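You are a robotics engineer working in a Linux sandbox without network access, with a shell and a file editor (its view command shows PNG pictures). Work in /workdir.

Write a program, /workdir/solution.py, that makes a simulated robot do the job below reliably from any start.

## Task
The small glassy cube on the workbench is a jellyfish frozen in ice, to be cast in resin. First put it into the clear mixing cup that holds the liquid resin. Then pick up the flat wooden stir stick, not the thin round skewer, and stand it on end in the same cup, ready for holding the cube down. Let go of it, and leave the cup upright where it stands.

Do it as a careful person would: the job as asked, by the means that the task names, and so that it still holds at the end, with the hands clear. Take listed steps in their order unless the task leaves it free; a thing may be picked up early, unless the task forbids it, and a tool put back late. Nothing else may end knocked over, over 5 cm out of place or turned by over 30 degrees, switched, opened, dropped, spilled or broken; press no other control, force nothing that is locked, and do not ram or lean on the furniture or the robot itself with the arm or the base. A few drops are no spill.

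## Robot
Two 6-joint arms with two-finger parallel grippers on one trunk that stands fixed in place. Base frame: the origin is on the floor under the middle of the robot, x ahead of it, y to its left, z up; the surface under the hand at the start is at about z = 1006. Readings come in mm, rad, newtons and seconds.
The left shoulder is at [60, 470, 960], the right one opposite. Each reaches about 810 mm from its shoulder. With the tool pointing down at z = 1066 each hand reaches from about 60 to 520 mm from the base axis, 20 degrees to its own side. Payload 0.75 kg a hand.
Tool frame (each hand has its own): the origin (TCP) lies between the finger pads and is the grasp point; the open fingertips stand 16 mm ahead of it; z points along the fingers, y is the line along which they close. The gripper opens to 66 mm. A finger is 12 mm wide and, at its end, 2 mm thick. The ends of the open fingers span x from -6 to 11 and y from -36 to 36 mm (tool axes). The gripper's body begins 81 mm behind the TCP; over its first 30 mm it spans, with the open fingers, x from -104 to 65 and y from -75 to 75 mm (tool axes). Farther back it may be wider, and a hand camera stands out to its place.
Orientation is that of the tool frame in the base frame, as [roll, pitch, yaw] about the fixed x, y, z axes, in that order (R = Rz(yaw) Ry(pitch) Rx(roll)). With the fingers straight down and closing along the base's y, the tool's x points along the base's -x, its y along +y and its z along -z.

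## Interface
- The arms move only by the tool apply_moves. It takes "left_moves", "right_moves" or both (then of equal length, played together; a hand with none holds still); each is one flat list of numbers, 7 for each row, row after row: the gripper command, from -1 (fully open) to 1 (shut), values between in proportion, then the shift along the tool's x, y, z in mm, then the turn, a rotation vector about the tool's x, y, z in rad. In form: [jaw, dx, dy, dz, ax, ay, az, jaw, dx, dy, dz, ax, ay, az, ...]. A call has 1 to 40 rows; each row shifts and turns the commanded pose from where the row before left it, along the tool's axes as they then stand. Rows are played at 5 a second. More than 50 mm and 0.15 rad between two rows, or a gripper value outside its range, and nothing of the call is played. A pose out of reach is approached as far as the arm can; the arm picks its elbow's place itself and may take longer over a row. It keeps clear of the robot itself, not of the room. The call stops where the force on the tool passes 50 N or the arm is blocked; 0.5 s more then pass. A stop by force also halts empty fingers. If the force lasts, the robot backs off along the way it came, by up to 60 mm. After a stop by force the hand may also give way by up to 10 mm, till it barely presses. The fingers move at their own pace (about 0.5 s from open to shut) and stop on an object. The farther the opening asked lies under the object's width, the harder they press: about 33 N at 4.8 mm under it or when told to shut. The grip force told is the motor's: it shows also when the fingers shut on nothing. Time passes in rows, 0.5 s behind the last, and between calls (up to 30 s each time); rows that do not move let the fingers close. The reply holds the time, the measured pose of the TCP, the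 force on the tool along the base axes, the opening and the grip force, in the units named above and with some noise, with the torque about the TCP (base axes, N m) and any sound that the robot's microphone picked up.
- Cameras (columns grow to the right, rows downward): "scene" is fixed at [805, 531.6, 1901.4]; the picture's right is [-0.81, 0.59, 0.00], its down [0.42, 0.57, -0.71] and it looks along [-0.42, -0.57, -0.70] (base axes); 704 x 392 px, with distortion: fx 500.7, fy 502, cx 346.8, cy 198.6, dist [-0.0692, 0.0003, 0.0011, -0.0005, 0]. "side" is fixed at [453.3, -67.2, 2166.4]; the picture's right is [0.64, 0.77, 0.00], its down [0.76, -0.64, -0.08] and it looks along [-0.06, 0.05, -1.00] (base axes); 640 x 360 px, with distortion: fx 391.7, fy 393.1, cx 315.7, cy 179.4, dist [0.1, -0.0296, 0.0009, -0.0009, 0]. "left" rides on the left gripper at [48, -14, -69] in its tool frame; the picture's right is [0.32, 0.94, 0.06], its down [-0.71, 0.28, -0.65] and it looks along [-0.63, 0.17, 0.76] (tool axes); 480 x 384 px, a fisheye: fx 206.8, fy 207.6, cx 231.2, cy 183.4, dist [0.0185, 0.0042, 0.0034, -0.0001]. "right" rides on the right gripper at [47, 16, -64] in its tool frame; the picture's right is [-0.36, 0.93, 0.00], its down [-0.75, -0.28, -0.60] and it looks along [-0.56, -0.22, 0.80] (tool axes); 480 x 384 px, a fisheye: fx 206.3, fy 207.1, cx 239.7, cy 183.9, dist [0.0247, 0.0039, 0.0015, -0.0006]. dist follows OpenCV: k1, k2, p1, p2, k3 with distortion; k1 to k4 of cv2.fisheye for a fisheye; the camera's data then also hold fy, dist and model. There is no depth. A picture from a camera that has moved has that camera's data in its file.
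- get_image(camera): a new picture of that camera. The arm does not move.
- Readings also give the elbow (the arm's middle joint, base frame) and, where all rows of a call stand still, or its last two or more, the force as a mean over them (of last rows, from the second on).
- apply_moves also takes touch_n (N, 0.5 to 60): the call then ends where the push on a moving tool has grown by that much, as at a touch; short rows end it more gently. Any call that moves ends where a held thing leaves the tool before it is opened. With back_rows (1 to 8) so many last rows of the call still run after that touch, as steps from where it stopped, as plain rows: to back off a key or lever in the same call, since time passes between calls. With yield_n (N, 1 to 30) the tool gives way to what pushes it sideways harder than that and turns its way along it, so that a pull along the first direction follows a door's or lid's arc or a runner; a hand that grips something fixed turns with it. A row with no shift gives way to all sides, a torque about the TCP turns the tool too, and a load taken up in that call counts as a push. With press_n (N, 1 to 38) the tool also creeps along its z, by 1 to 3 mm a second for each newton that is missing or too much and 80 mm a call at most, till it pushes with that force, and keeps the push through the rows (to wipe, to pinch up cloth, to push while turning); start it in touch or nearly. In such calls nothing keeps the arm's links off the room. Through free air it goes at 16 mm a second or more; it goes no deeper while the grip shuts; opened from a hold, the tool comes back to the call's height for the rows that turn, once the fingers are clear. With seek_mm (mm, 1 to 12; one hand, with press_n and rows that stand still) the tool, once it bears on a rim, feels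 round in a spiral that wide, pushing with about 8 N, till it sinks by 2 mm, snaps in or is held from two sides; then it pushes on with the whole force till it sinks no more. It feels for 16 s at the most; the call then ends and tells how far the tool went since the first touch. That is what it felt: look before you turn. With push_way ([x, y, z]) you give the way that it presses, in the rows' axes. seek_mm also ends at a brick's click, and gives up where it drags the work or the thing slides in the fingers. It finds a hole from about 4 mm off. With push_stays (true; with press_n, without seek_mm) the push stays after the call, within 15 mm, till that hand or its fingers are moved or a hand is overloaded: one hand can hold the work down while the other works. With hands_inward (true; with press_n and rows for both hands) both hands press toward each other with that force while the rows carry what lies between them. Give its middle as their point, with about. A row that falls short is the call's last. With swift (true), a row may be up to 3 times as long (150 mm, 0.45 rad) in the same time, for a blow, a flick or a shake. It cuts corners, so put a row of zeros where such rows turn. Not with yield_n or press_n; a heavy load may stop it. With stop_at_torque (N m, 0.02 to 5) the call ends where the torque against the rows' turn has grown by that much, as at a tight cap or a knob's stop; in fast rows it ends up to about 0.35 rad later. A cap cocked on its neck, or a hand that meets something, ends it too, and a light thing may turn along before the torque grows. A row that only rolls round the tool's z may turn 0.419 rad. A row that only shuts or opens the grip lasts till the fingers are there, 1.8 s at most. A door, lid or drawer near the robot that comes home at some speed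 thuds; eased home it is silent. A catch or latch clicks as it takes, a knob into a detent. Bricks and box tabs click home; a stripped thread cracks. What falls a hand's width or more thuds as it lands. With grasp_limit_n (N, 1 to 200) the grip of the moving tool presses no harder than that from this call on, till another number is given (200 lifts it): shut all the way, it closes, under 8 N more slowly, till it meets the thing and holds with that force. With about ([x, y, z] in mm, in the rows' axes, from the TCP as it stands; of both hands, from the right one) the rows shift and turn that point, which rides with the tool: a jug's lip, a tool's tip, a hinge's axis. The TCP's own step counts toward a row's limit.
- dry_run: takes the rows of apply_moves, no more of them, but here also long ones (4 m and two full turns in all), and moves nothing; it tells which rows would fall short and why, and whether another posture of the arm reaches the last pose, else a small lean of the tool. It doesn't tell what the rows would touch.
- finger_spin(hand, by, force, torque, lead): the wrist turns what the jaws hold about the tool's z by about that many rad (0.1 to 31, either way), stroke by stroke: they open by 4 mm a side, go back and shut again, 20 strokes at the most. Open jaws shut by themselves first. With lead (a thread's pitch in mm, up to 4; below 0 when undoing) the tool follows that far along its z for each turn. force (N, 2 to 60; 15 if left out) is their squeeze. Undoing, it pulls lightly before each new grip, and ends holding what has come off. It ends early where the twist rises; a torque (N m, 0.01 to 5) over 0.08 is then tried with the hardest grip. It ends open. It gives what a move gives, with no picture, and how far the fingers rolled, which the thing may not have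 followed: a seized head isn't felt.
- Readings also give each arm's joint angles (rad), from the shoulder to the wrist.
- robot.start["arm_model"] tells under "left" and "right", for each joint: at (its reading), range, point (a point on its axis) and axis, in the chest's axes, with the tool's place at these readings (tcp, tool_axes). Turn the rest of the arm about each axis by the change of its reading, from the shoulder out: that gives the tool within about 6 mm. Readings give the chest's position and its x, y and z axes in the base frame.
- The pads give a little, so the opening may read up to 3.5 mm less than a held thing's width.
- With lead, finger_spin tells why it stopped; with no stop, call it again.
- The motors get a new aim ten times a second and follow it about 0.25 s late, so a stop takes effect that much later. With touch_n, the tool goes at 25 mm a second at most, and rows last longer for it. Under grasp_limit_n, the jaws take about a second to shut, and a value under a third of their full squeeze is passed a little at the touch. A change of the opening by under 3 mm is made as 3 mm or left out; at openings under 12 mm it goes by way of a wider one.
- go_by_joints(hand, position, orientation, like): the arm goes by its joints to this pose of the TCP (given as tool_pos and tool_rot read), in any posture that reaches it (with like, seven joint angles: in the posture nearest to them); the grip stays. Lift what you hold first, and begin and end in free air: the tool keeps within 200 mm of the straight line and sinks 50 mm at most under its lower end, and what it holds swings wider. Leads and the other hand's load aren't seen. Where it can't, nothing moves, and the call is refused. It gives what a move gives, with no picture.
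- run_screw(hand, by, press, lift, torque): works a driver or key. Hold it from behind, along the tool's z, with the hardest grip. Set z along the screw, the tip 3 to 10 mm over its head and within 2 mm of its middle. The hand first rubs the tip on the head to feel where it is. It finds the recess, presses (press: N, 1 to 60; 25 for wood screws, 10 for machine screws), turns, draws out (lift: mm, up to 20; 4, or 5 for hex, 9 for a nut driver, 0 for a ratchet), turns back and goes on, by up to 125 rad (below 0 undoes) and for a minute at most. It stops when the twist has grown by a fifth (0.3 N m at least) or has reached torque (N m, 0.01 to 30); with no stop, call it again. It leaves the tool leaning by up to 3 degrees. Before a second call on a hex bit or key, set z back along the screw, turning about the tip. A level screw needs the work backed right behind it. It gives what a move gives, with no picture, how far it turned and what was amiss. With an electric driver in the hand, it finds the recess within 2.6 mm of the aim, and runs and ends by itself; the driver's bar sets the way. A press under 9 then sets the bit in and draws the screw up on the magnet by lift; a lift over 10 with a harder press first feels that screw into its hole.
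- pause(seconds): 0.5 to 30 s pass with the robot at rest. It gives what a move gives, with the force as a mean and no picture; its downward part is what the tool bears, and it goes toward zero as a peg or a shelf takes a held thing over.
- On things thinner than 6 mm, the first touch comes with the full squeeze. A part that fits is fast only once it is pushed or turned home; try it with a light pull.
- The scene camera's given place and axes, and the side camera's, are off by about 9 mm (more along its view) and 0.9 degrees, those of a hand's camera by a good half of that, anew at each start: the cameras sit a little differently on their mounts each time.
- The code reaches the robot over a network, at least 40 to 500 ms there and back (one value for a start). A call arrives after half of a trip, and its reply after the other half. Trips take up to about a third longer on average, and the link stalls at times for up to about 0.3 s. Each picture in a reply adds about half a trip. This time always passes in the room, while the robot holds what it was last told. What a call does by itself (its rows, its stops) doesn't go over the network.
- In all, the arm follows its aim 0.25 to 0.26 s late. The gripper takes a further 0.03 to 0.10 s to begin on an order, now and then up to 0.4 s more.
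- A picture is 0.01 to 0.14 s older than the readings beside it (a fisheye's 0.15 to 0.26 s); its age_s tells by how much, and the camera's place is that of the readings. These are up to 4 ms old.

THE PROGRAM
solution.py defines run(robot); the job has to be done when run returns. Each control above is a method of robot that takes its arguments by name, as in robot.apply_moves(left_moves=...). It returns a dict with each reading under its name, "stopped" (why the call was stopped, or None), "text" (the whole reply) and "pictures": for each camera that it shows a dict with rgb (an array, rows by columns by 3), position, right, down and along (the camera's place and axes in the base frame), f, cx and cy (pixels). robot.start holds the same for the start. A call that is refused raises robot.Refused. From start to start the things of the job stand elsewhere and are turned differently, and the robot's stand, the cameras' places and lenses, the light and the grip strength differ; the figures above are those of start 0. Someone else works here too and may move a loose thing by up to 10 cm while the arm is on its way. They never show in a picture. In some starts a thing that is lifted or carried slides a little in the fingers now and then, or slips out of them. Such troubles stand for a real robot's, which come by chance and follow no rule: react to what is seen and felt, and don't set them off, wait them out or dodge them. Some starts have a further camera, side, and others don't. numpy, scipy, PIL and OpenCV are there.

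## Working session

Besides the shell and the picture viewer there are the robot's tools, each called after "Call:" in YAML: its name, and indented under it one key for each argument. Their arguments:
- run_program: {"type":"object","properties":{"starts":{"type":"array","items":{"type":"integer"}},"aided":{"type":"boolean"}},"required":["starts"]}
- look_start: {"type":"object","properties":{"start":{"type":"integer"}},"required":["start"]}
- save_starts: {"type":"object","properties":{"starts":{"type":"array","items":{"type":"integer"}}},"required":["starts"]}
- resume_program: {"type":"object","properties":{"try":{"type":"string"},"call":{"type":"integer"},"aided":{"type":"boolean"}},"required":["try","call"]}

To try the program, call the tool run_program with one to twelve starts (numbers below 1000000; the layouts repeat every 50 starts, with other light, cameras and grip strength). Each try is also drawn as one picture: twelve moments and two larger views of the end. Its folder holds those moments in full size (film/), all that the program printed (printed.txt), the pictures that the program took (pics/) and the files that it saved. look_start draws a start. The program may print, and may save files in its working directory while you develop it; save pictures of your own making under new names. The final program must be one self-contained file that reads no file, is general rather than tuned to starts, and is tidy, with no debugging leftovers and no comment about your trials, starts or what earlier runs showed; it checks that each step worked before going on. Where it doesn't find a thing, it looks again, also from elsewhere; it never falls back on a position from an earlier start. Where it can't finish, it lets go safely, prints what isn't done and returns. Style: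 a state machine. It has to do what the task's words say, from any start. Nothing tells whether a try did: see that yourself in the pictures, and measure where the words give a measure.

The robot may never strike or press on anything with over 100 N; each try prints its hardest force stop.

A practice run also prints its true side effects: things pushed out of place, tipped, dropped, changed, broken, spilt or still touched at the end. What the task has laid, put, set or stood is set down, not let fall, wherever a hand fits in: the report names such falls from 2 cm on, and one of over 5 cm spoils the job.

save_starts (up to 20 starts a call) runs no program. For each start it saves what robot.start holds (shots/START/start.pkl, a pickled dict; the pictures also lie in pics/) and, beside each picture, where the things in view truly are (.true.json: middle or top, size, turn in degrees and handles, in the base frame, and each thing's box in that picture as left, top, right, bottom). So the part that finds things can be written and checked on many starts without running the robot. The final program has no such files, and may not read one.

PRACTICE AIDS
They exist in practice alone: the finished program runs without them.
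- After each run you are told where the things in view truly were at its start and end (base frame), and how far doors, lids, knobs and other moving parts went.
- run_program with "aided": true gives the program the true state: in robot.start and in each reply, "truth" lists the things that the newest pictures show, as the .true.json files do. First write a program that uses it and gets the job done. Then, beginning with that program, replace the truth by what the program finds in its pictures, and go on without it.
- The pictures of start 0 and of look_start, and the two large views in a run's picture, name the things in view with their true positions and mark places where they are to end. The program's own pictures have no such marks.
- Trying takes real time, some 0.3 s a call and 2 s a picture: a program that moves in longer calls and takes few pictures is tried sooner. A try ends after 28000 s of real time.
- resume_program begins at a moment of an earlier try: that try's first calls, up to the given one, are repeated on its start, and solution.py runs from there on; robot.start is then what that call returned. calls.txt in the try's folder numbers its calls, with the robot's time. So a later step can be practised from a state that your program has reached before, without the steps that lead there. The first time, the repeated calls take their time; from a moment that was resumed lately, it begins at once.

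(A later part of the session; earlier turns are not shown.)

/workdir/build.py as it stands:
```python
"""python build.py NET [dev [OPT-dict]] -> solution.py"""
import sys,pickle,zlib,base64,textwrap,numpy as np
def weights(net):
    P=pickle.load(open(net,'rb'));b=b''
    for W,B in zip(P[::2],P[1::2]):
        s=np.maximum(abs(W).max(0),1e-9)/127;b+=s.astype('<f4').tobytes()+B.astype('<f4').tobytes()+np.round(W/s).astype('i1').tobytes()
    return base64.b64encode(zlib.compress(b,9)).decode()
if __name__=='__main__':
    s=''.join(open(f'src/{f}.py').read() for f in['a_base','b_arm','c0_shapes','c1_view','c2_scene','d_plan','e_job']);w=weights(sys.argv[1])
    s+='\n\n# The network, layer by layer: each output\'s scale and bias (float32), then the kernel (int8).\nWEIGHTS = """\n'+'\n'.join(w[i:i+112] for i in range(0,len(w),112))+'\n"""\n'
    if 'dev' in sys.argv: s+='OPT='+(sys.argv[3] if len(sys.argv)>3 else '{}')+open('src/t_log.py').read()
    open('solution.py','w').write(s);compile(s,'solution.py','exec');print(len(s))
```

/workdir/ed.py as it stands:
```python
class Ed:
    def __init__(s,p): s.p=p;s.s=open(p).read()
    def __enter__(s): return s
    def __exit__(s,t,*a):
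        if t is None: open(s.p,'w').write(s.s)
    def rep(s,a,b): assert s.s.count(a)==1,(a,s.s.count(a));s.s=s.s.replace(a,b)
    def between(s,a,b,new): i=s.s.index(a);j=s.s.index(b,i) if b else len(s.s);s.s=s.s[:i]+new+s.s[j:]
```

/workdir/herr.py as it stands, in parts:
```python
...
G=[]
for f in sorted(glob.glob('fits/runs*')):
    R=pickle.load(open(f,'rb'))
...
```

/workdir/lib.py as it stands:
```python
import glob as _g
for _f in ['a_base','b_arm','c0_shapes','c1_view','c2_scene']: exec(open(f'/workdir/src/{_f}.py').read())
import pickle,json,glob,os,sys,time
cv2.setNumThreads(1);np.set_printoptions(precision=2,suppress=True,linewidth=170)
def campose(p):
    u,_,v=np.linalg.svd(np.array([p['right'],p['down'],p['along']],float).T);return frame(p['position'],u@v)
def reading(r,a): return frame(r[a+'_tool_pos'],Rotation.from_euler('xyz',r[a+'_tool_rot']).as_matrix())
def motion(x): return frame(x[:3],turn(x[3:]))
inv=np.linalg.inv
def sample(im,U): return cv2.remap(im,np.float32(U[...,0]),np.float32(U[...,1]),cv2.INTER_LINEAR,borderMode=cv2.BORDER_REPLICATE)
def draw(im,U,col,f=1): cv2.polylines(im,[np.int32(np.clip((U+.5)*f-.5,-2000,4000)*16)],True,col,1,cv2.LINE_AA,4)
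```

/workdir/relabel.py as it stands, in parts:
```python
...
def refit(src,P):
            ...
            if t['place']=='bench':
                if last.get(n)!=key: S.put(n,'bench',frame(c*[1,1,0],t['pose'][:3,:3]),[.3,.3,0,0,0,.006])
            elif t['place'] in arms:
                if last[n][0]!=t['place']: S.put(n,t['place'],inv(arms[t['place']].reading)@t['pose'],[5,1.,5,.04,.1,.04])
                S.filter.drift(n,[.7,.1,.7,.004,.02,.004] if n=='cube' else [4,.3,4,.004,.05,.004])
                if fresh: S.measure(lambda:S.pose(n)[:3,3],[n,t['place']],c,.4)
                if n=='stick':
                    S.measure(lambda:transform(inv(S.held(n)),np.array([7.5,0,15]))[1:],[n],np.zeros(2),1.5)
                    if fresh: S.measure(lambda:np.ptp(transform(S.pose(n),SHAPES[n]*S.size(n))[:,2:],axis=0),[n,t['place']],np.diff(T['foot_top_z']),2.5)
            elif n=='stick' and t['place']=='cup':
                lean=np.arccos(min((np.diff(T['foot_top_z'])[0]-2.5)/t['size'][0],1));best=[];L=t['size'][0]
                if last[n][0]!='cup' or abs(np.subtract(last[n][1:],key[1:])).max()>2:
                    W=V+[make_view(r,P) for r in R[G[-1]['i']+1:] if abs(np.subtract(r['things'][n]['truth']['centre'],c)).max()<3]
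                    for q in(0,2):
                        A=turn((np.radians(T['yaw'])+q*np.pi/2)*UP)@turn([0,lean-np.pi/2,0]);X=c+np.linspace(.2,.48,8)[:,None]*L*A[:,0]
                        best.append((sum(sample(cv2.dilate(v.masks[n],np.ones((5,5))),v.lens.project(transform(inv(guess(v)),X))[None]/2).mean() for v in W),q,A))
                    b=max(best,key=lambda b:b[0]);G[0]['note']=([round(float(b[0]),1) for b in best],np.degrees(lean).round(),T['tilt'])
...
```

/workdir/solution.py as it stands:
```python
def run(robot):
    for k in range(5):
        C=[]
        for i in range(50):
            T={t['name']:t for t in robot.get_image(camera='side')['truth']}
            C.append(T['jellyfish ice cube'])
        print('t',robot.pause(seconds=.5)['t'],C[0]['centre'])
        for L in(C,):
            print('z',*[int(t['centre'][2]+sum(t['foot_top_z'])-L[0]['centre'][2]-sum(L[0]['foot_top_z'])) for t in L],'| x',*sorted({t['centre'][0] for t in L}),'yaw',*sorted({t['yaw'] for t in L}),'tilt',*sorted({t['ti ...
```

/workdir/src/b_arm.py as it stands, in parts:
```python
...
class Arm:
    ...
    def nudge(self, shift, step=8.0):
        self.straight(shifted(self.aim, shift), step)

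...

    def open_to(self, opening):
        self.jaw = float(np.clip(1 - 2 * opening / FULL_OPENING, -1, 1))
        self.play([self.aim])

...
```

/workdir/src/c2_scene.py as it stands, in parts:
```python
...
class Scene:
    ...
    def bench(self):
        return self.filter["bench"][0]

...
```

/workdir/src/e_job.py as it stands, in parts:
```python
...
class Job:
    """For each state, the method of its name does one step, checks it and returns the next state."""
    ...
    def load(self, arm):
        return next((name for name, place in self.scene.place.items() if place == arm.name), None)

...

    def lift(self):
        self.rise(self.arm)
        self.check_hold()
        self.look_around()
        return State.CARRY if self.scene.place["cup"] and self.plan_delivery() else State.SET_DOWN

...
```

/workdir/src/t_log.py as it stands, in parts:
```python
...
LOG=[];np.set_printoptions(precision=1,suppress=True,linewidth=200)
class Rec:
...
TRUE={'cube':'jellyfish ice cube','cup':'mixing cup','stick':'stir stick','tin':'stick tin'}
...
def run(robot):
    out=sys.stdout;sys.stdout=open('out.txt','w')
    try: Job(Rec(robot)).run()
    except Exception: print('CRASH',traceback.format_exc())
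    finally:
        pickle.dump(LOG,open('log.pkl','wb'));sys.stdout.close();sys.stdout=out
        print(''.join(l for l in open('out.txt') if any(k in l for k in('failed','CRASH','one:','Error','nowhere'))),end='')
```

```bash
cd /workdir && . ./env.sh; python - <<'E' | sed 's/  */ /g'
from lib import *
for f in sorted(glob.glob('fits/runs*')):
    R=pickle.load(open(f,'rb'));T=R[-1]['things']
    if T['stick']['place']!='cup' or T['cube']['place']!='cup': continue
    Q=[r['things']['cube']['truth'] for r in R[-6:] if r['things']['cube']['fresh']];z=[int(t['centre'][2]+sum(t['foot_top_z'])) for t in Q]
    if len(z)<3: continue
    c,u,s=(T[n]['truth'] for n in('cube','cup','stick'));b=R[-1]['bench']
    print(f[10:-4],np.subtract(z,z[0]),'off',round(np.hypot(*np.subtract(c['centre'],u['centre'])[:2])),'tilt',c['tilt'],'foot',round(s['foot_top_z'][0]-b),'lean',round(np.degrees(np.arccos((np.diff(s['foot_top_z'])[0]-2)/s['size'][0]))),'h',round((c['centre'][2]-b)/u['size'][2],2))
E
python - <<'E'
from ed import Ed
with Ed('src/b_arm.py') as e:
    e.rep('''    def open_to(''','''    def lift_off(self):
        """Raise the hand just clear of the bench."""
        start = self.reading[2, 3]
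        for _ in range(10):
            if self.reading[2, 3] < start + 1.5:
                self.nudge(3.5 * UP)

    def open_to(''')
with Ed('src/e_job.py') as e:
    e.rep('''    def lift(self):
''','''    def lift(self):
        """Take the thing up, and see how it lies in the fingers."""
        self.arm.lift_off()
''')
with Ed('src/t_log.py') as e:
    e.rep("    try: Job(Rec(robot)).run()\n","""    try:
        Job(Rec(robot)).run()
        if OPT.get('watch'):
            L=[{t['name']:t for t in robot.get_image(camera='side' if 'side' in robot.start['pictures'] else 'scene')['truth']} for i in range(OPT['watch'])];u=[t for l in LOG for t in l['truth'] if t['name']=='mixing cup'][-1]
            for n in('cube','stick'):
                Q=[T[TRUE[n]] for T in L if TRUE[n] in T];z=[int(t['centre'][2]+sum(t['foot_top_z'])) for t in Q]
                if Q: print('WATCH',n,''.join(str(min(v-min(z),9)) for v in z),np.subtract(Q[-1]['centre'],u['centre']),'foot',Q[-1]['foot_top_z'][0]-u['foot_top_z'][0],'yaw',Q[0]['yaw'],Q[-1]['yaw'],'tilt',Q[-1]['tilt'])
""")
E
python build.py nets/r2.pkl dev "dict(watch=30)"
```

```text
009_start58 [0 0 0 0 0 0] off 14 tilt 3 foot 7 lean 23 h 0.58
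010_start113 [ 0 -1 -1 -1 -1 -1] off 15 tilt 177 foot 8 lean 23 h 0.56
010_start78 [0 1 0 0 0 0] off 14 tilt 177 foot 6 lean 23 h 0.57
011_start10 [0 0 0 0 0 0] off 11 tilt 20 foot 27 lean 28 h 0.56
011_start11 [0 1 2 2 2 2] off 9 tilt 20 foot 8 lean 27 h 0.66
011_start2 [ 0 -1 -2 -2 -2 -2] off 12 tilt 12 foot 6 lean 26 h 0.64
011_start3 [0 0 0 0 0 0] off 15 tilt 3 foot 7 lean 24 h 0.59
011_start5 [ 0 1 -1 -1 -1 -1] off 13 tilt 6 foot 5 lean 25 h 0.63
011_start6 [0 0 0 0 0 0] off 15 tilt 177 foot 7 lean 23 h 0.56
011_start9 [0 0 0 0 0 0] off 14 tilt 6 foot 5 lean 23 h 0.57
012_start12 [0 0 0 0 0 0] off 11 tilt 164 foot 8 lean 25 h 0.65
012_start15 [ 0 0 -1 -1 -1 -1] off 13 tilt 5 foot 7 lean 25 h 0.62
012_start17 [0 3 3 3 3 3] off 14 tilt 3 foot 8 lean 26 h 0.65
012_start19 [0 0 0 0 0 0] off 14 tilt 3 foot 7 lean 26 h 0.64
012_start20 [0 0 0 0 0 0] off 13 tilt 4 foot 8 lean 26 h 0.65
012_start21 [0 0 0 0 0 0] off 14 tilt 2 foot 7 lean 23 h 0.58
012_start57 [0 0 0 0 0 0] off 14 tilt 176 foot 5 lean 22 h 0.57
012_start61 [0 0 0 0 0 0] off 10 tilt 16 foot 7 lean 26 h 0.66
013_start24 [0 0 0 0 0 0] off 14 tilt 3 foot 8 lean 23 h 0.57
013_start25 [0 0 0 0 0 0] off 13 tilt 7 foot 6 lean 25 h 0.65
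013_start26 [0 1 1 1 1 1] off 13 tilt 177 foot 7 lean 26 h 0.62
013_start27 [0 1 0 0 0 0] off 13 tilt 4 foot 5 lean 25 h 0.64
013_start28 [0 0 0 0 0 0] off 14 tilt 177 foot 5 lean 23 h 0.58
013_start29 [0 0 0 0 0 0] off 14 tilt 3 foot 7 lean 25 h 0.64
013_start30 [ 0 0 -2 -2 -2 -2] off 15 tilt 3 foot 9 lean 25 h 0.57
013_start31 [0 0 0 0 0 0] off 14 tilt 3 foot 9 lean 24 h 0.57
013_start33 [0 0 0 0 0 0] off 15 tilt 3 foot 7 lean 24 h 0.58
013_start34 [0 0 0 0 0 0] off 14 tilt 178 foot 7 lean 24 h 0.57
013_start61 [0 0 0 0 0 0] off 9 tilt 20 foot 8 lean 26 h 0.66
013_start72 [0 0 0 0 0 0] off 12 tilt 7 foot 5 lean 22 h 0.58
335346
```

```bash
cd /workdir && ls && wc -l src/*.py
```

```text
build.py
clut.py
data
ed.py
env.sh
fing.pkl
fing1.py
fing2.py
fing3.py
fits
fitstart.py
fixedcams.pkl
geo.py
herr.py
herr2.py
herr3.py
label.py
lay.py
layouts.pkl
lib.py
mont.py
mounts.pkl
moved.py
net.py
nets
ortho.py
outs.sh
pack0.py
pics
plantest.py
recs.py
relabel.py
relabel2.log
replay.pkl
replay.py
repsum.py
runs
shape0.py
shapes.py
shots
solution.py
src
src_bak1
start0
summ.py
tl.py
train.py
train1.log
train2.log
v
vlog.py
vnet.py
  118 src/a_base.py
  190 src/b_arm.py
   38 src/c0_shapes.py
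  157 src/c1_view.py
  409 src/c2_scene.py
  357 src/d_plan.py
  329 src/e_job.py
   64 src/kin0.py
  132 src/t_collect.py
   69 src/t_log.py
   27 src/t_truth.py
 1890 total
```

```bash
cd /workdir && cat src/e_job.py src/t_log.py build.py
```

```text
# ---------------------------------------------------------------- the state machine

class State(enum.Enum):
    SURVEY = enum.auto()
    SEARCH = enum.auto()
    CHOOSE = enum.auto()
    SWEEP = enum.auto()
    APPROACH = enum.auto()
    GRIP = enum.auto()
    LIFT = enum.auto()
    CARRY = enum.auto()
    INSERT = enum.auto()
    VERIFY = enum.auto()
    SET_DOWN = enum.auto()
    RECOVER = enum.auto()
    WITHDRAW = enum.auto()
    END = enum.auto()


class Job:
    """For each state, the method of its name does one step, checks it and returns the next state."""

    GOALS = {"cube": "put the cube into the cup", "stick": "stand the stir stick in the cup"}
    HOVER_HEIGHTS = {"cube": (85, 42), "stick": (75, 28)}
    GRIP_TOLERANCES = {"cube": (5.0, 0.15), "stick": (2.2, 0.045)}   # sideways and askew
    MOST_PLANS = 14
    MOST_FAILURES = 8

    def __init__(self, robot):
        self.robot = robot
        self.arms = {name: Arm(robot, name) for name in ("left", "right")}
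        self.cameras = list(robot.start["pictures"])
        self.segmenter = Segmenter()
        self.scene = Scene(self.arms, self.cameras)
        self.planner = Planner(self.scene, self.arms)
        self.to_do = list(self.GOALS)
        self.arm = self.arms["right"]   # the one at work
        self.grasp = self.delivery = None
        self.plans = self.failures = 0

    def run(self):
        state = State.SURVEY
        while state is not State.END:
            try:
                state = getattr(self, state.name.lower())()
            except (StepFailed, self.robot.Refused) as trouble:
                print(f"{state.name} failed: {trouble}")
                self.failures += 1
                state = State.RECOVER if self.failures < 2 * self.MOST_FAILURES else State.END
        for name, goal in self.GOALS.items():
            print("Not done:" if name in self.to_do else "Done:", goal)

    # ---- sensing

    @property
    def thing(self):
        return self.to_do[0]

    def rest(self):
        reply = self.robot.pause(seconds=0.5)
        for arm in self.arms.values():
            arm.take(reply)

    def look(self, cameras, watched):
        """Take pictures and tell which things they show. The working hand's camera has the last word."""
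        self.rest()
        cameras = sorted(cameras, key=lambda name: (name in self.arms, name == self.arm.name))
        pictures = {name: self.robot.get_image(camera=name)["pictures"][name] for name in cameras}
        views = [View(name, picture, self.segmenter.masks(picture["rgb"])) for name, picture in pictures.items()]
        return self.scene.observe(views, watched)

    def look_around(self):
        return self.look(self.cameras, USUAL_SIZE)

    def look_at(self, name):
        """Look at a thing on the bench from the working hand; if it doesn't show there, with all cameras."""
        shown = name in self.look([self.arm.name], [name]) or name in self.look_around()
        if not shown or self.scene.place[name] != "bench" or not self.scene.place["cup"]:
            raise StepFailed(f"the {name} or the cup is no longer where it was")

    def all_found(self):
        return self.scene.place["cup"] and self.scene.place[self.thing]

    def load(self, arm):
        return next((name for name, place in self.scene.place.items() if place == arm.name), None)

    def holding(self):
        """Whether the shut fingers stand about as far apart as their load is wide."""
        name = self.load(self.arm)
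        return name and 0.65 < self.arm.opening / self.scene.size(name)[1] < 1.35

    def check_hold(self):
        if not self.holding():
            raise StepFailed(f"the {self.thing} is not in the fingers")

    # ---- moving about

    def points(self, arm):
        """Points on the hand and on its load, in the tool frame."""
        name, hand = self.load(arm), arm.hand_points(arm.opening)
        return np.vstack([hand, self.planner.thing_points(name, self.scene.held(name))]) if name else hand

    def rise(self, arm):
        """Lift the hand and its load above everything."""
        for _ in range(8):
            if transform(arm.pose, self.points(arm))[:, 2].min() > self.planner.ceiling() - 3:
                break
            aside, above = self.planner.step_up(arm, self.points(arm))
            arm.settle(aside, 2.5, 8)
            arm.close_in(above, 16)

    def travel(self, arm, goal):
        self.rise(arm)
        arm.play(self.planner.route(arm, goal, self.points(arm)))

    def hover(self, pose, height):
        above = self.planner.within_reach(self.arm, shifted(pose, height * UP), FINGERTIP, margin=0)
        if above is None:
            raise StepFailed(f"the way down is out of the {self.arm.name} arm's reach")
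        self.arm.line(above)
        self.arm.settle(above, height / 20, height / 4)

    def park(self, arm):
        lookout = self.planner.lookout(arm)
        if separation(arm.pose, lookout) > 35:
            self.travel(arm, lookout)

    def engage(self, arm):
        """Let this arm work while the other one keeps clear and watches."""
        self.park(next(other for other in self.arms.values() if other is not arm))
        self.arm = arm

    def go_above(self, pose):
        self.travel(self.arm, self.planner.raised(self.arm, pose, self.points(self.arm)))

    def inspect(self, spot):
        self.engage(min(self.arms.values(), key=lambda arm: np.linalg.norm(spot - arm.shoulder)))
        self.travel(self.arm, self.planner.viewpoint(self.arm, spot))
        self.look_around()

    def refine_grasp(self):
        """Look and plan the grasp again. Tells whether the hand can go on from where it is."""
        self.look_at(self.thing)
        old, new = self.grasp, self.planner.choose_grasp(self.thing, like=self.grasp)
        self.grasp = new
        return new and new.arm is old.arm and separation(new.pose, old.pose) < 45

    def plan_delivery(self):
        plans = (self.planner.delivery(self.arm, self.thing, self.scene.held(self.thing), margin)
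                 for margin in (0.8, 0.4, 0.0))
        self.delivery = next(filter(None, plans), None)
        return self.delivery

    # ---- the states

    def survey(self):
        """Look at the bench from both sides."""
        self.withdraw()
        self.look_around()
        return State.CHOOSE if self.all_found() else State.SEARCH

    def search(self):
        """Look closely into the cup and over the bench, part by part."""
        spots = [self.scene.pose("cup")[:3, 3]] if self.scene.place["cup"] else []
        spots += [np.array([arm.shoulder[0] + ahead, arm.shoulder[1] - arm.side * inward, self.scene.bench])
                  for arm in self.arms.values() for ahead, inward in ((300, 380), (480, 330), (550, 0), (300, 0))]
        for spot in spots:
            self.inspect(spot)
            if self.all_found():
                return State.CHOOSE
        print(f"The {self.thing if self.scene.place['cup'] else 'cup'} is nowhere to be seen.")
        return State.WITHDRAW

    def choose(self):
        """Tick off what is seen to be in the cup, and choose a hand and a grasp for the next thing."""
        while self.to_do and self.scene.place[self.thing] == "cup":
            self.to_do.pop(0)
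        self.plans += 1
        if not self.to_do or self.plans > self.MOST_PLANS or self.failures >= self.MOST_FAILURES:
            return State.WITHDRAW
        if not self.all_found():
            return State.SURVEY
        self.grasp = self.planner.choose_grasp(self.thing)
        if not self.grasp:
            self.inspect(self.scene.pose(self.thing)[:3, 3])
            self.look_at(self.thing)
            self.grasp = self.planner.choose_grasp(self.thing)
        if not self.grasp and self.thing == "cube":
            raise StepFailed("no hand reaches the cube")
        return State.APPROACH if self.grasp else State.SWEEP

    def sweep(self):
        """Swing an end of the stick into reach with the fingertips."""
        arm, first, last = self.planner.stick_sweep()
        planned, stroke = self.scene.pose("stick"), (last - first)[:3, 3]
        self.engage(arm)
        arm.open_to(7)
        self.go_above(first)
        for height in (30, 0):
            self.look_at("stick")
            if separation(planned, self.scene.pose("stick")) > 20:
                return State.CHOOSE
            start = self.scene.pose("stick") @ np.linalg.solve(planned, first)
            if height:
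                self.hover(start, height)
        arm.touch_down(start)
        arm.nudge(stroke, 5)
        arm.nudge(40 * UP - 0.2 * stroke)
        self.rise(arm)
        self.look_at("stick")
        return State.CHOOSE

    def approach(self):
        """Come down over the thing in stages, correcting the grasp by a look at each."""
        self.engage(self.grasp.arm)
        self.go_above(self.grasp.pose)
        self.arm.open_to(self.grasp.opening)
        for height in self.HOVER_HEIGHTS[self.thing]:
            if not self.refine_grasp():
                return State.CHOOSE
            self.hover(self.grasp.pose, height)
        return State.GRIP if self.refine_grasp() else State.CHOOSE

    def grip(self):
        """Put the fingers round the thing, see that it lies squarely between them, and shut them."""
        arm, (sideways, askew) = self.arm, self.GRIP_TOLERANCES[self.thing]
        for _ in range(3):
            arm.settle(shifted(self.grasp.pose, self.HOVER_HEIGHTS[self.thing][-1] * UP), sideways / 2, 14)
            if self.thing == "cube":
                arm.settle(self.grasp.pose, 2, 3)
            else:
                arm.touch_down(self.grasp.pose)
            if not self.refine_grasp():
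                return State.CHOOSE
            miss = np.linalg.solve(self.grasp.pose, arm.pose)
            skew = np.cross(self.grasp.pose[:3, 1], arm.pose[:3, 1])[2]
            if abs(transform(miss, FINGERTIP)[1]) < sideways and abs(skew) < askew:
                break
        self.scene.grip(self.thing, arm)
        arm.shut()
        self.check_hold()
        return State.LIFT

    def lift(self):
        """Take the thing up, and see how it lies in the fingers."""
        self.arm.lift_off()
        self.rise(self.arm)
        self.check_hold()
        self.look_around()
        return State.CARRY if self.scene.place["cup"] and self.plan_delivery() else State.SET_DOWN

    def carry(self):
        """Bring the thing over the cup, looking on the way and there, as either may have shifted."""
        arm = self.arm
        self.travel(arm, self.planner.view_of_cup(arm, self.delivery.poses[0], self.points(arm)))
        for attempt in range(4):
            self.check_hold()
            if "cup" not in self.look_around():
                raise StepFailed("the cup does not show")
            if not self.plan_delivery():
                return State.SET_DOWN
            entry = self.delivery.poses[0]
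            if attempt and separation(arm.pose, entry) < 25:
                break
            self.travel(arm, entry)
            arm.settle(entry, 3, 6)
        return State.INSERT

    def insert(self):
        """Lower the thing into the cup, let go of it and back out."""
        arm, (entry, *stations) = self.arm, self.delivery.poses
        arm.settle(entry, 1.5, 6)
        for pose in stations:
            self.check_hold()
            arm.close_in(pose, 8)
        self.check_hold()
        self.scene.place[self.thing] = "cup"
        if self.thing == "cube":
            arm.open_to(arm.opening + CUBE_RELEASE + 1)
            arm.line(entry, 10)
        else:
            arm.open_to(STICK_RELEASE)
            arm.nudge(30 * UP - 45 * arm.pose[:3, 2], 10)
        return State.VERIFY

    def verify(self):
        """With the hand out of the way, find the thing anew, be it in the cup or elsewhere."""
        self.rise(self.arm)
        self.arm.open_to(FULL_OPENING)
        if self.thing == "stick":
            self.park(self.arm)
        self.scene.place[self.thing] = None
        self.look_around()
        return State.CHOOSE if self.scene.place[self.thing] == "cup" else State.SURVEY

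    def set_down(self):
        """Lay the thing on the bench: for the other hand, for a better grasp, or to give up."""
        arm, name = self.arm, self.thing
        pose = self.planner.resting_pose(arm, name, self.scene.held(name))
        if pose is None:
            pose = self.grasp.pose
        self.go_above(pose)
        self.hover(pose, 30)
        arm.touch_down(pose)
        arm.open_to(self.grasp.opening)
        self.scene.place[name] = None
        return State.SURVEY

    def recover(self):
        """After a failed step, go on with the load if it is still held; else free the hand and look anew."""
        self.rest()
        if self.holding():
            return State.LIFT if self.failures < self.MOST_FAILURES else State.SET_DOWN
        if name := self.load(self.arm):
            self.scene.lose(name)
            self.arm.open_to(self.arm.opening + 12)
        if self.to_do and self.scene.place[self.thing] == "cup":
            return State.VERIFY
        return State.SURVEY if self.to_do and self.failures < self.MOST_FAILURES else State.WITHDRAW

    def withdraw(self):
        """Take both hands clear of the work."""
        self.park(self.arm)
        self.engage(self.arm)
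        return State.END


def run(robot):
    Job(robot).run()


# ================= development wrapper (not in the final build)
import pickle,sys,time,traceback
LOG=[];np.set_printoptions(precision=1,suppress=True,linewidth=200)
class Rec:
    def __init__(s,robot):
        s.r=robot;s.start=dict(robot.start);s.Refused=robot.Refused;s.last=robot.start;s.tag='start';s.n=0
        for c,p in robot.start['pictures'].items(): s.note(c,p,robot.start.get('truth'))
        if np.random.default_rng().random()<OPT.get('noside',0): s.start['pictures']={c:p for c,p in s.start['pictures'].items() if c!='side'}
    def note(s,c,p,truth):
        p=dict(p);p['jpg']=cv2.imencode('.jpg',p.pop('rgb'),[cv2.IMWRITE_JPEG_QUALITY,98,cv2.IMWRITE_JPEG_SAMPLING_FACTOR,cv2.IMWRITE_JPEG_SAMPLING_FACTOR_444])[1]
        LOG.append(dict(cam=c,tag=s.tag,call=s.n,pic=p,truth=truth,read={k:v for k,v in s.last.items() if k not in('pictures','truth','text','arm_model')}))
    def __getattr__(s,n):
        def f(**k):
            s.n+=1;r=getattr(s.r,n)(**k)
            if 't' in r: s.last=r
            if n=='get_image': s.note(k['camera'],r['pictures'][k['camera']],r.get('truth'))
            extra=[l for l in r['text'].split('\n') if not l.startswith(('left_','right_','t:','chest','taken','stops so')) and 'joints allow' not in l]
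            if OPT.get('spy') and n=='apply_moves' and s.tag in('grip','lift','sweep') and s.job.thing=='stick' and s.job.arm.jaw>.5:
                s.n+=1;a=s.job.arm.name;T={t['name']:t for t in s.r.get_image(camera=a)['truth']};print('     spy',s.n,k.get('grasp_limit_n'),r[a+'_gripper_width'],r[a+'_tool_pos'],r[a+'_tool_rot'],[(T[N]['centre'],T[N]['yaw'],T[N]['tilt']) for N in('stir stick','stick tin') if N in T])
            if extra: print('  >',s.n,extra)
            return r
        return f
TRUE={'cube':'jellyfish ice cube','cup':'mixing cup','stick':'stir stick','tin':'stick tin'}
def wrap(cls,name,after):
    f=getattr(cls,name)
    def g(s,*a,**k): r=f(s,*a,**k);after(s,r,*a,**k);return r
    setattr(cls,name,g)
VERD=[]
wrap(Scene,'jump',lambda s,r,v,n,e:r and e>0 and VERD.append((n,'M')));wrap(Scene,'discover',lambda s,r,v,n:VERD.append((n,'D')))
wrap(Scene,'follow',lambda s,r,V,n:VERD.append((n,'+-'[not r]+(''.join(str(int(9.99*b)) if a>.2 else '.' for a,b in(v.compare(n,s.silhouette(v,n)) for v in V)) if s.place[n] not in(None,'cup') else ''))))
wrap(Scene,'votes_in_cup',lambda s,r,v,n:print('    in cup',n,round(float(r),2),'bench',round(float(s.blob(v,n,s.clutter.grid).votes),2)))
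def looked(j,shown,cams,watched):
    S=j.scene;T={t['name']:t for l in LOG[-len(cams):] for t in l['truth'] or []};o=[]
    for n in TRUE:
        v=''.join(r for m,r in VERD if m==n)
        if not v: continue
        o.append(f'{n}:{v}')
        if S.place[n] not in(None,'cup') and n in shown and TRUE[n] in T: o[-1]+=str(S.pose(n)[:3,3]-T[TRUE[n]]['centre'])
        if S.place[n] in j.arms: h=S.held(n);o[-1]+=f' held{h[:3,3]} pitch {np.degrees(np.arctan(h[2,0]/h[0,0])) if n=="stick" else np.degrees(np.arctan(h[0,2]/h[2,2])):.0f}'
    print('    look',j.robot.n,len(LOG)-1,' '.join(o));VERD.clear()
    LOG[-1]['est']=dict(bench=S.bench,place=dict(S.place),pose={n:S.pose(n) for n in TRUE if S.place[n] not in(None,'cup')},size={n:S.size(n) for n in TRUE},hand={a:S.hand(a) for a in j.arms},cam={c:S.filter[c+' camera'] for c in j.cameras},room={k:np.packbits(v<0) for k,v in S.clutter.room.items()})
wrap(Job,'look',looked)
deg=lambda T:round(float(np.degrees(np.arccos(-T[2,2]))))
wrap(Planner,'choose_grasp',lambda s,g,n,like=None:print('    grasp',g and(g.arm.name,round(g.cost),'tilt',deg(g.pose),g.pose[:3,3],'changed',like and round(separation(like.pose,g.pose),1).item(),'tip',transform(np.linalg.solve(g.pose,g.arm.pose),FINGERTIP)-FINGERTIP,'skew',round(57*float(np.cross(g.pose[:3,1],g.arm.pose[:3,1])[2]),1))))
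wrap(Planner,'step_up',lambda s,r,a,p:separation(r[0],a.pose)>1 and print('    sidestep',(r[0]-a.pose)[:3,3],57*a.pose[:3,:3]@turn_between(a.pose,r[0]),'gap',round(s.gap(transform(shifted(a.pose,6*UP),p)),1),round(s.gap(transform(shifted(r[0],6*UP),p)),1)))
wrap(Job,'plan_delivery',lambda s,d:print('    delivery',d and(round(d.cost),[deg(p) for p in d.poses],'off',round(separation(s.arm.pose,d.poses[0])))))
wrap(Arm,'touch_down',lambda s,r,p:print('    touched',(s.pose-p)[:3,3],round(s.support,1)))
wrap(Arm,'shut',lambda s,r:print('    shut',s.opening,round(s.support,1)))
def staged(name):
    f=getattr(Job,name)
    def g(j): j.robot.tag=name;j.robot.job=j;print(name.upper(),j.robot.n,'t',j.robot.last['t'],'cpu',round(time.process_time(),1));return f(j)
    setattr(Job,name,g)
for _s in State:
    if _s is not State.END: staged(_s.name.lower())
def run(robot):
    out=sys.stdout;sys.stdout=open('out.txt','w')
    try:
        Job(Rec(robot)).run()
        if OPT.get('watch'):
            L=[{t['name']:t for t in robot.get_image(camera='side' if 'side' in robot.start['pictures'] else 'scene')['truth']} for i in range(OPT['watch'])];u=[t for l in LOG for t in l['truth'] if t['name']=='mixing cup'][-1]
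            for n in('cube','stick'):
                Q=[T[TRUE[n]] for T in L if TRUE[n] in T];z=[int(t['centre'][2]+sum(t['foot_top_z'])) for t in Q]
                if Q: print('WATCH',n,''.join(str(min(v-min(z),9)) for v in z),np.subtract(Q[-1]['centre'],u['centre']),'foot',Q[-1]['foot_top_z'][0]-u['foot_top_z'][0],'yaw',Q[0]['yaw'],Q[-1]['yaw'],'tilt',Q[-1]['tilt'])
    except Exception: print('CRASH',traceback.format_exc())
    finally:
        pickle.dump(LOG,open('log.pkl','wb'));sys.stdout.close();sys.stdout=out
        print(''.join(l for l in open('out.txt') if any(k in l for k in('failed','CRASH','one:','Error','nowhere'))),end='')
"""python build.py NET [dev [OPT-dict]] -> solution.py"""
import sys,pickle,zlib,base64,textwrap,numpy as np
def weights(net):
    P=pickle.load(open(net,'rb'));b=b''
    for W,B in zip(P[::2],P[1::2]):
        s=np.maximum(abs(W).max(0),1e-9)/127;b+=s.astype('<f4').tobytes()+B.astype('<f4').tobytes()+np.round(W/s).astype('i1').tobytes()
    return base64.b64encode(zlib.compress(b,9)).decode()
if __name__=='__main__':
    s=''.join(open(f'src/{f}.py').read() for f in['a_base','b_arm','c0_shapes','c1_view','c2_scene','d_plan','e_job']);w=weights(sys.argv[1])
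    s+='\n\n# The network, layer by layer: each output\'s scale and bias (float32), then the kernel (int8).\nWEIGHTS = """\n'+'\n'.join(w[i:i+112] for i in range(0,len(w),112))+'\n"""\n'
    if 'dev' in sys.argv: s+='OPT='+(sys.argv[3] if len(sys.argv)>3 else '{}')+open('src/t_log.py').read()
    open('solution.py','w').write(s);compile(s,'solution.py','exec');print(len(s))
```

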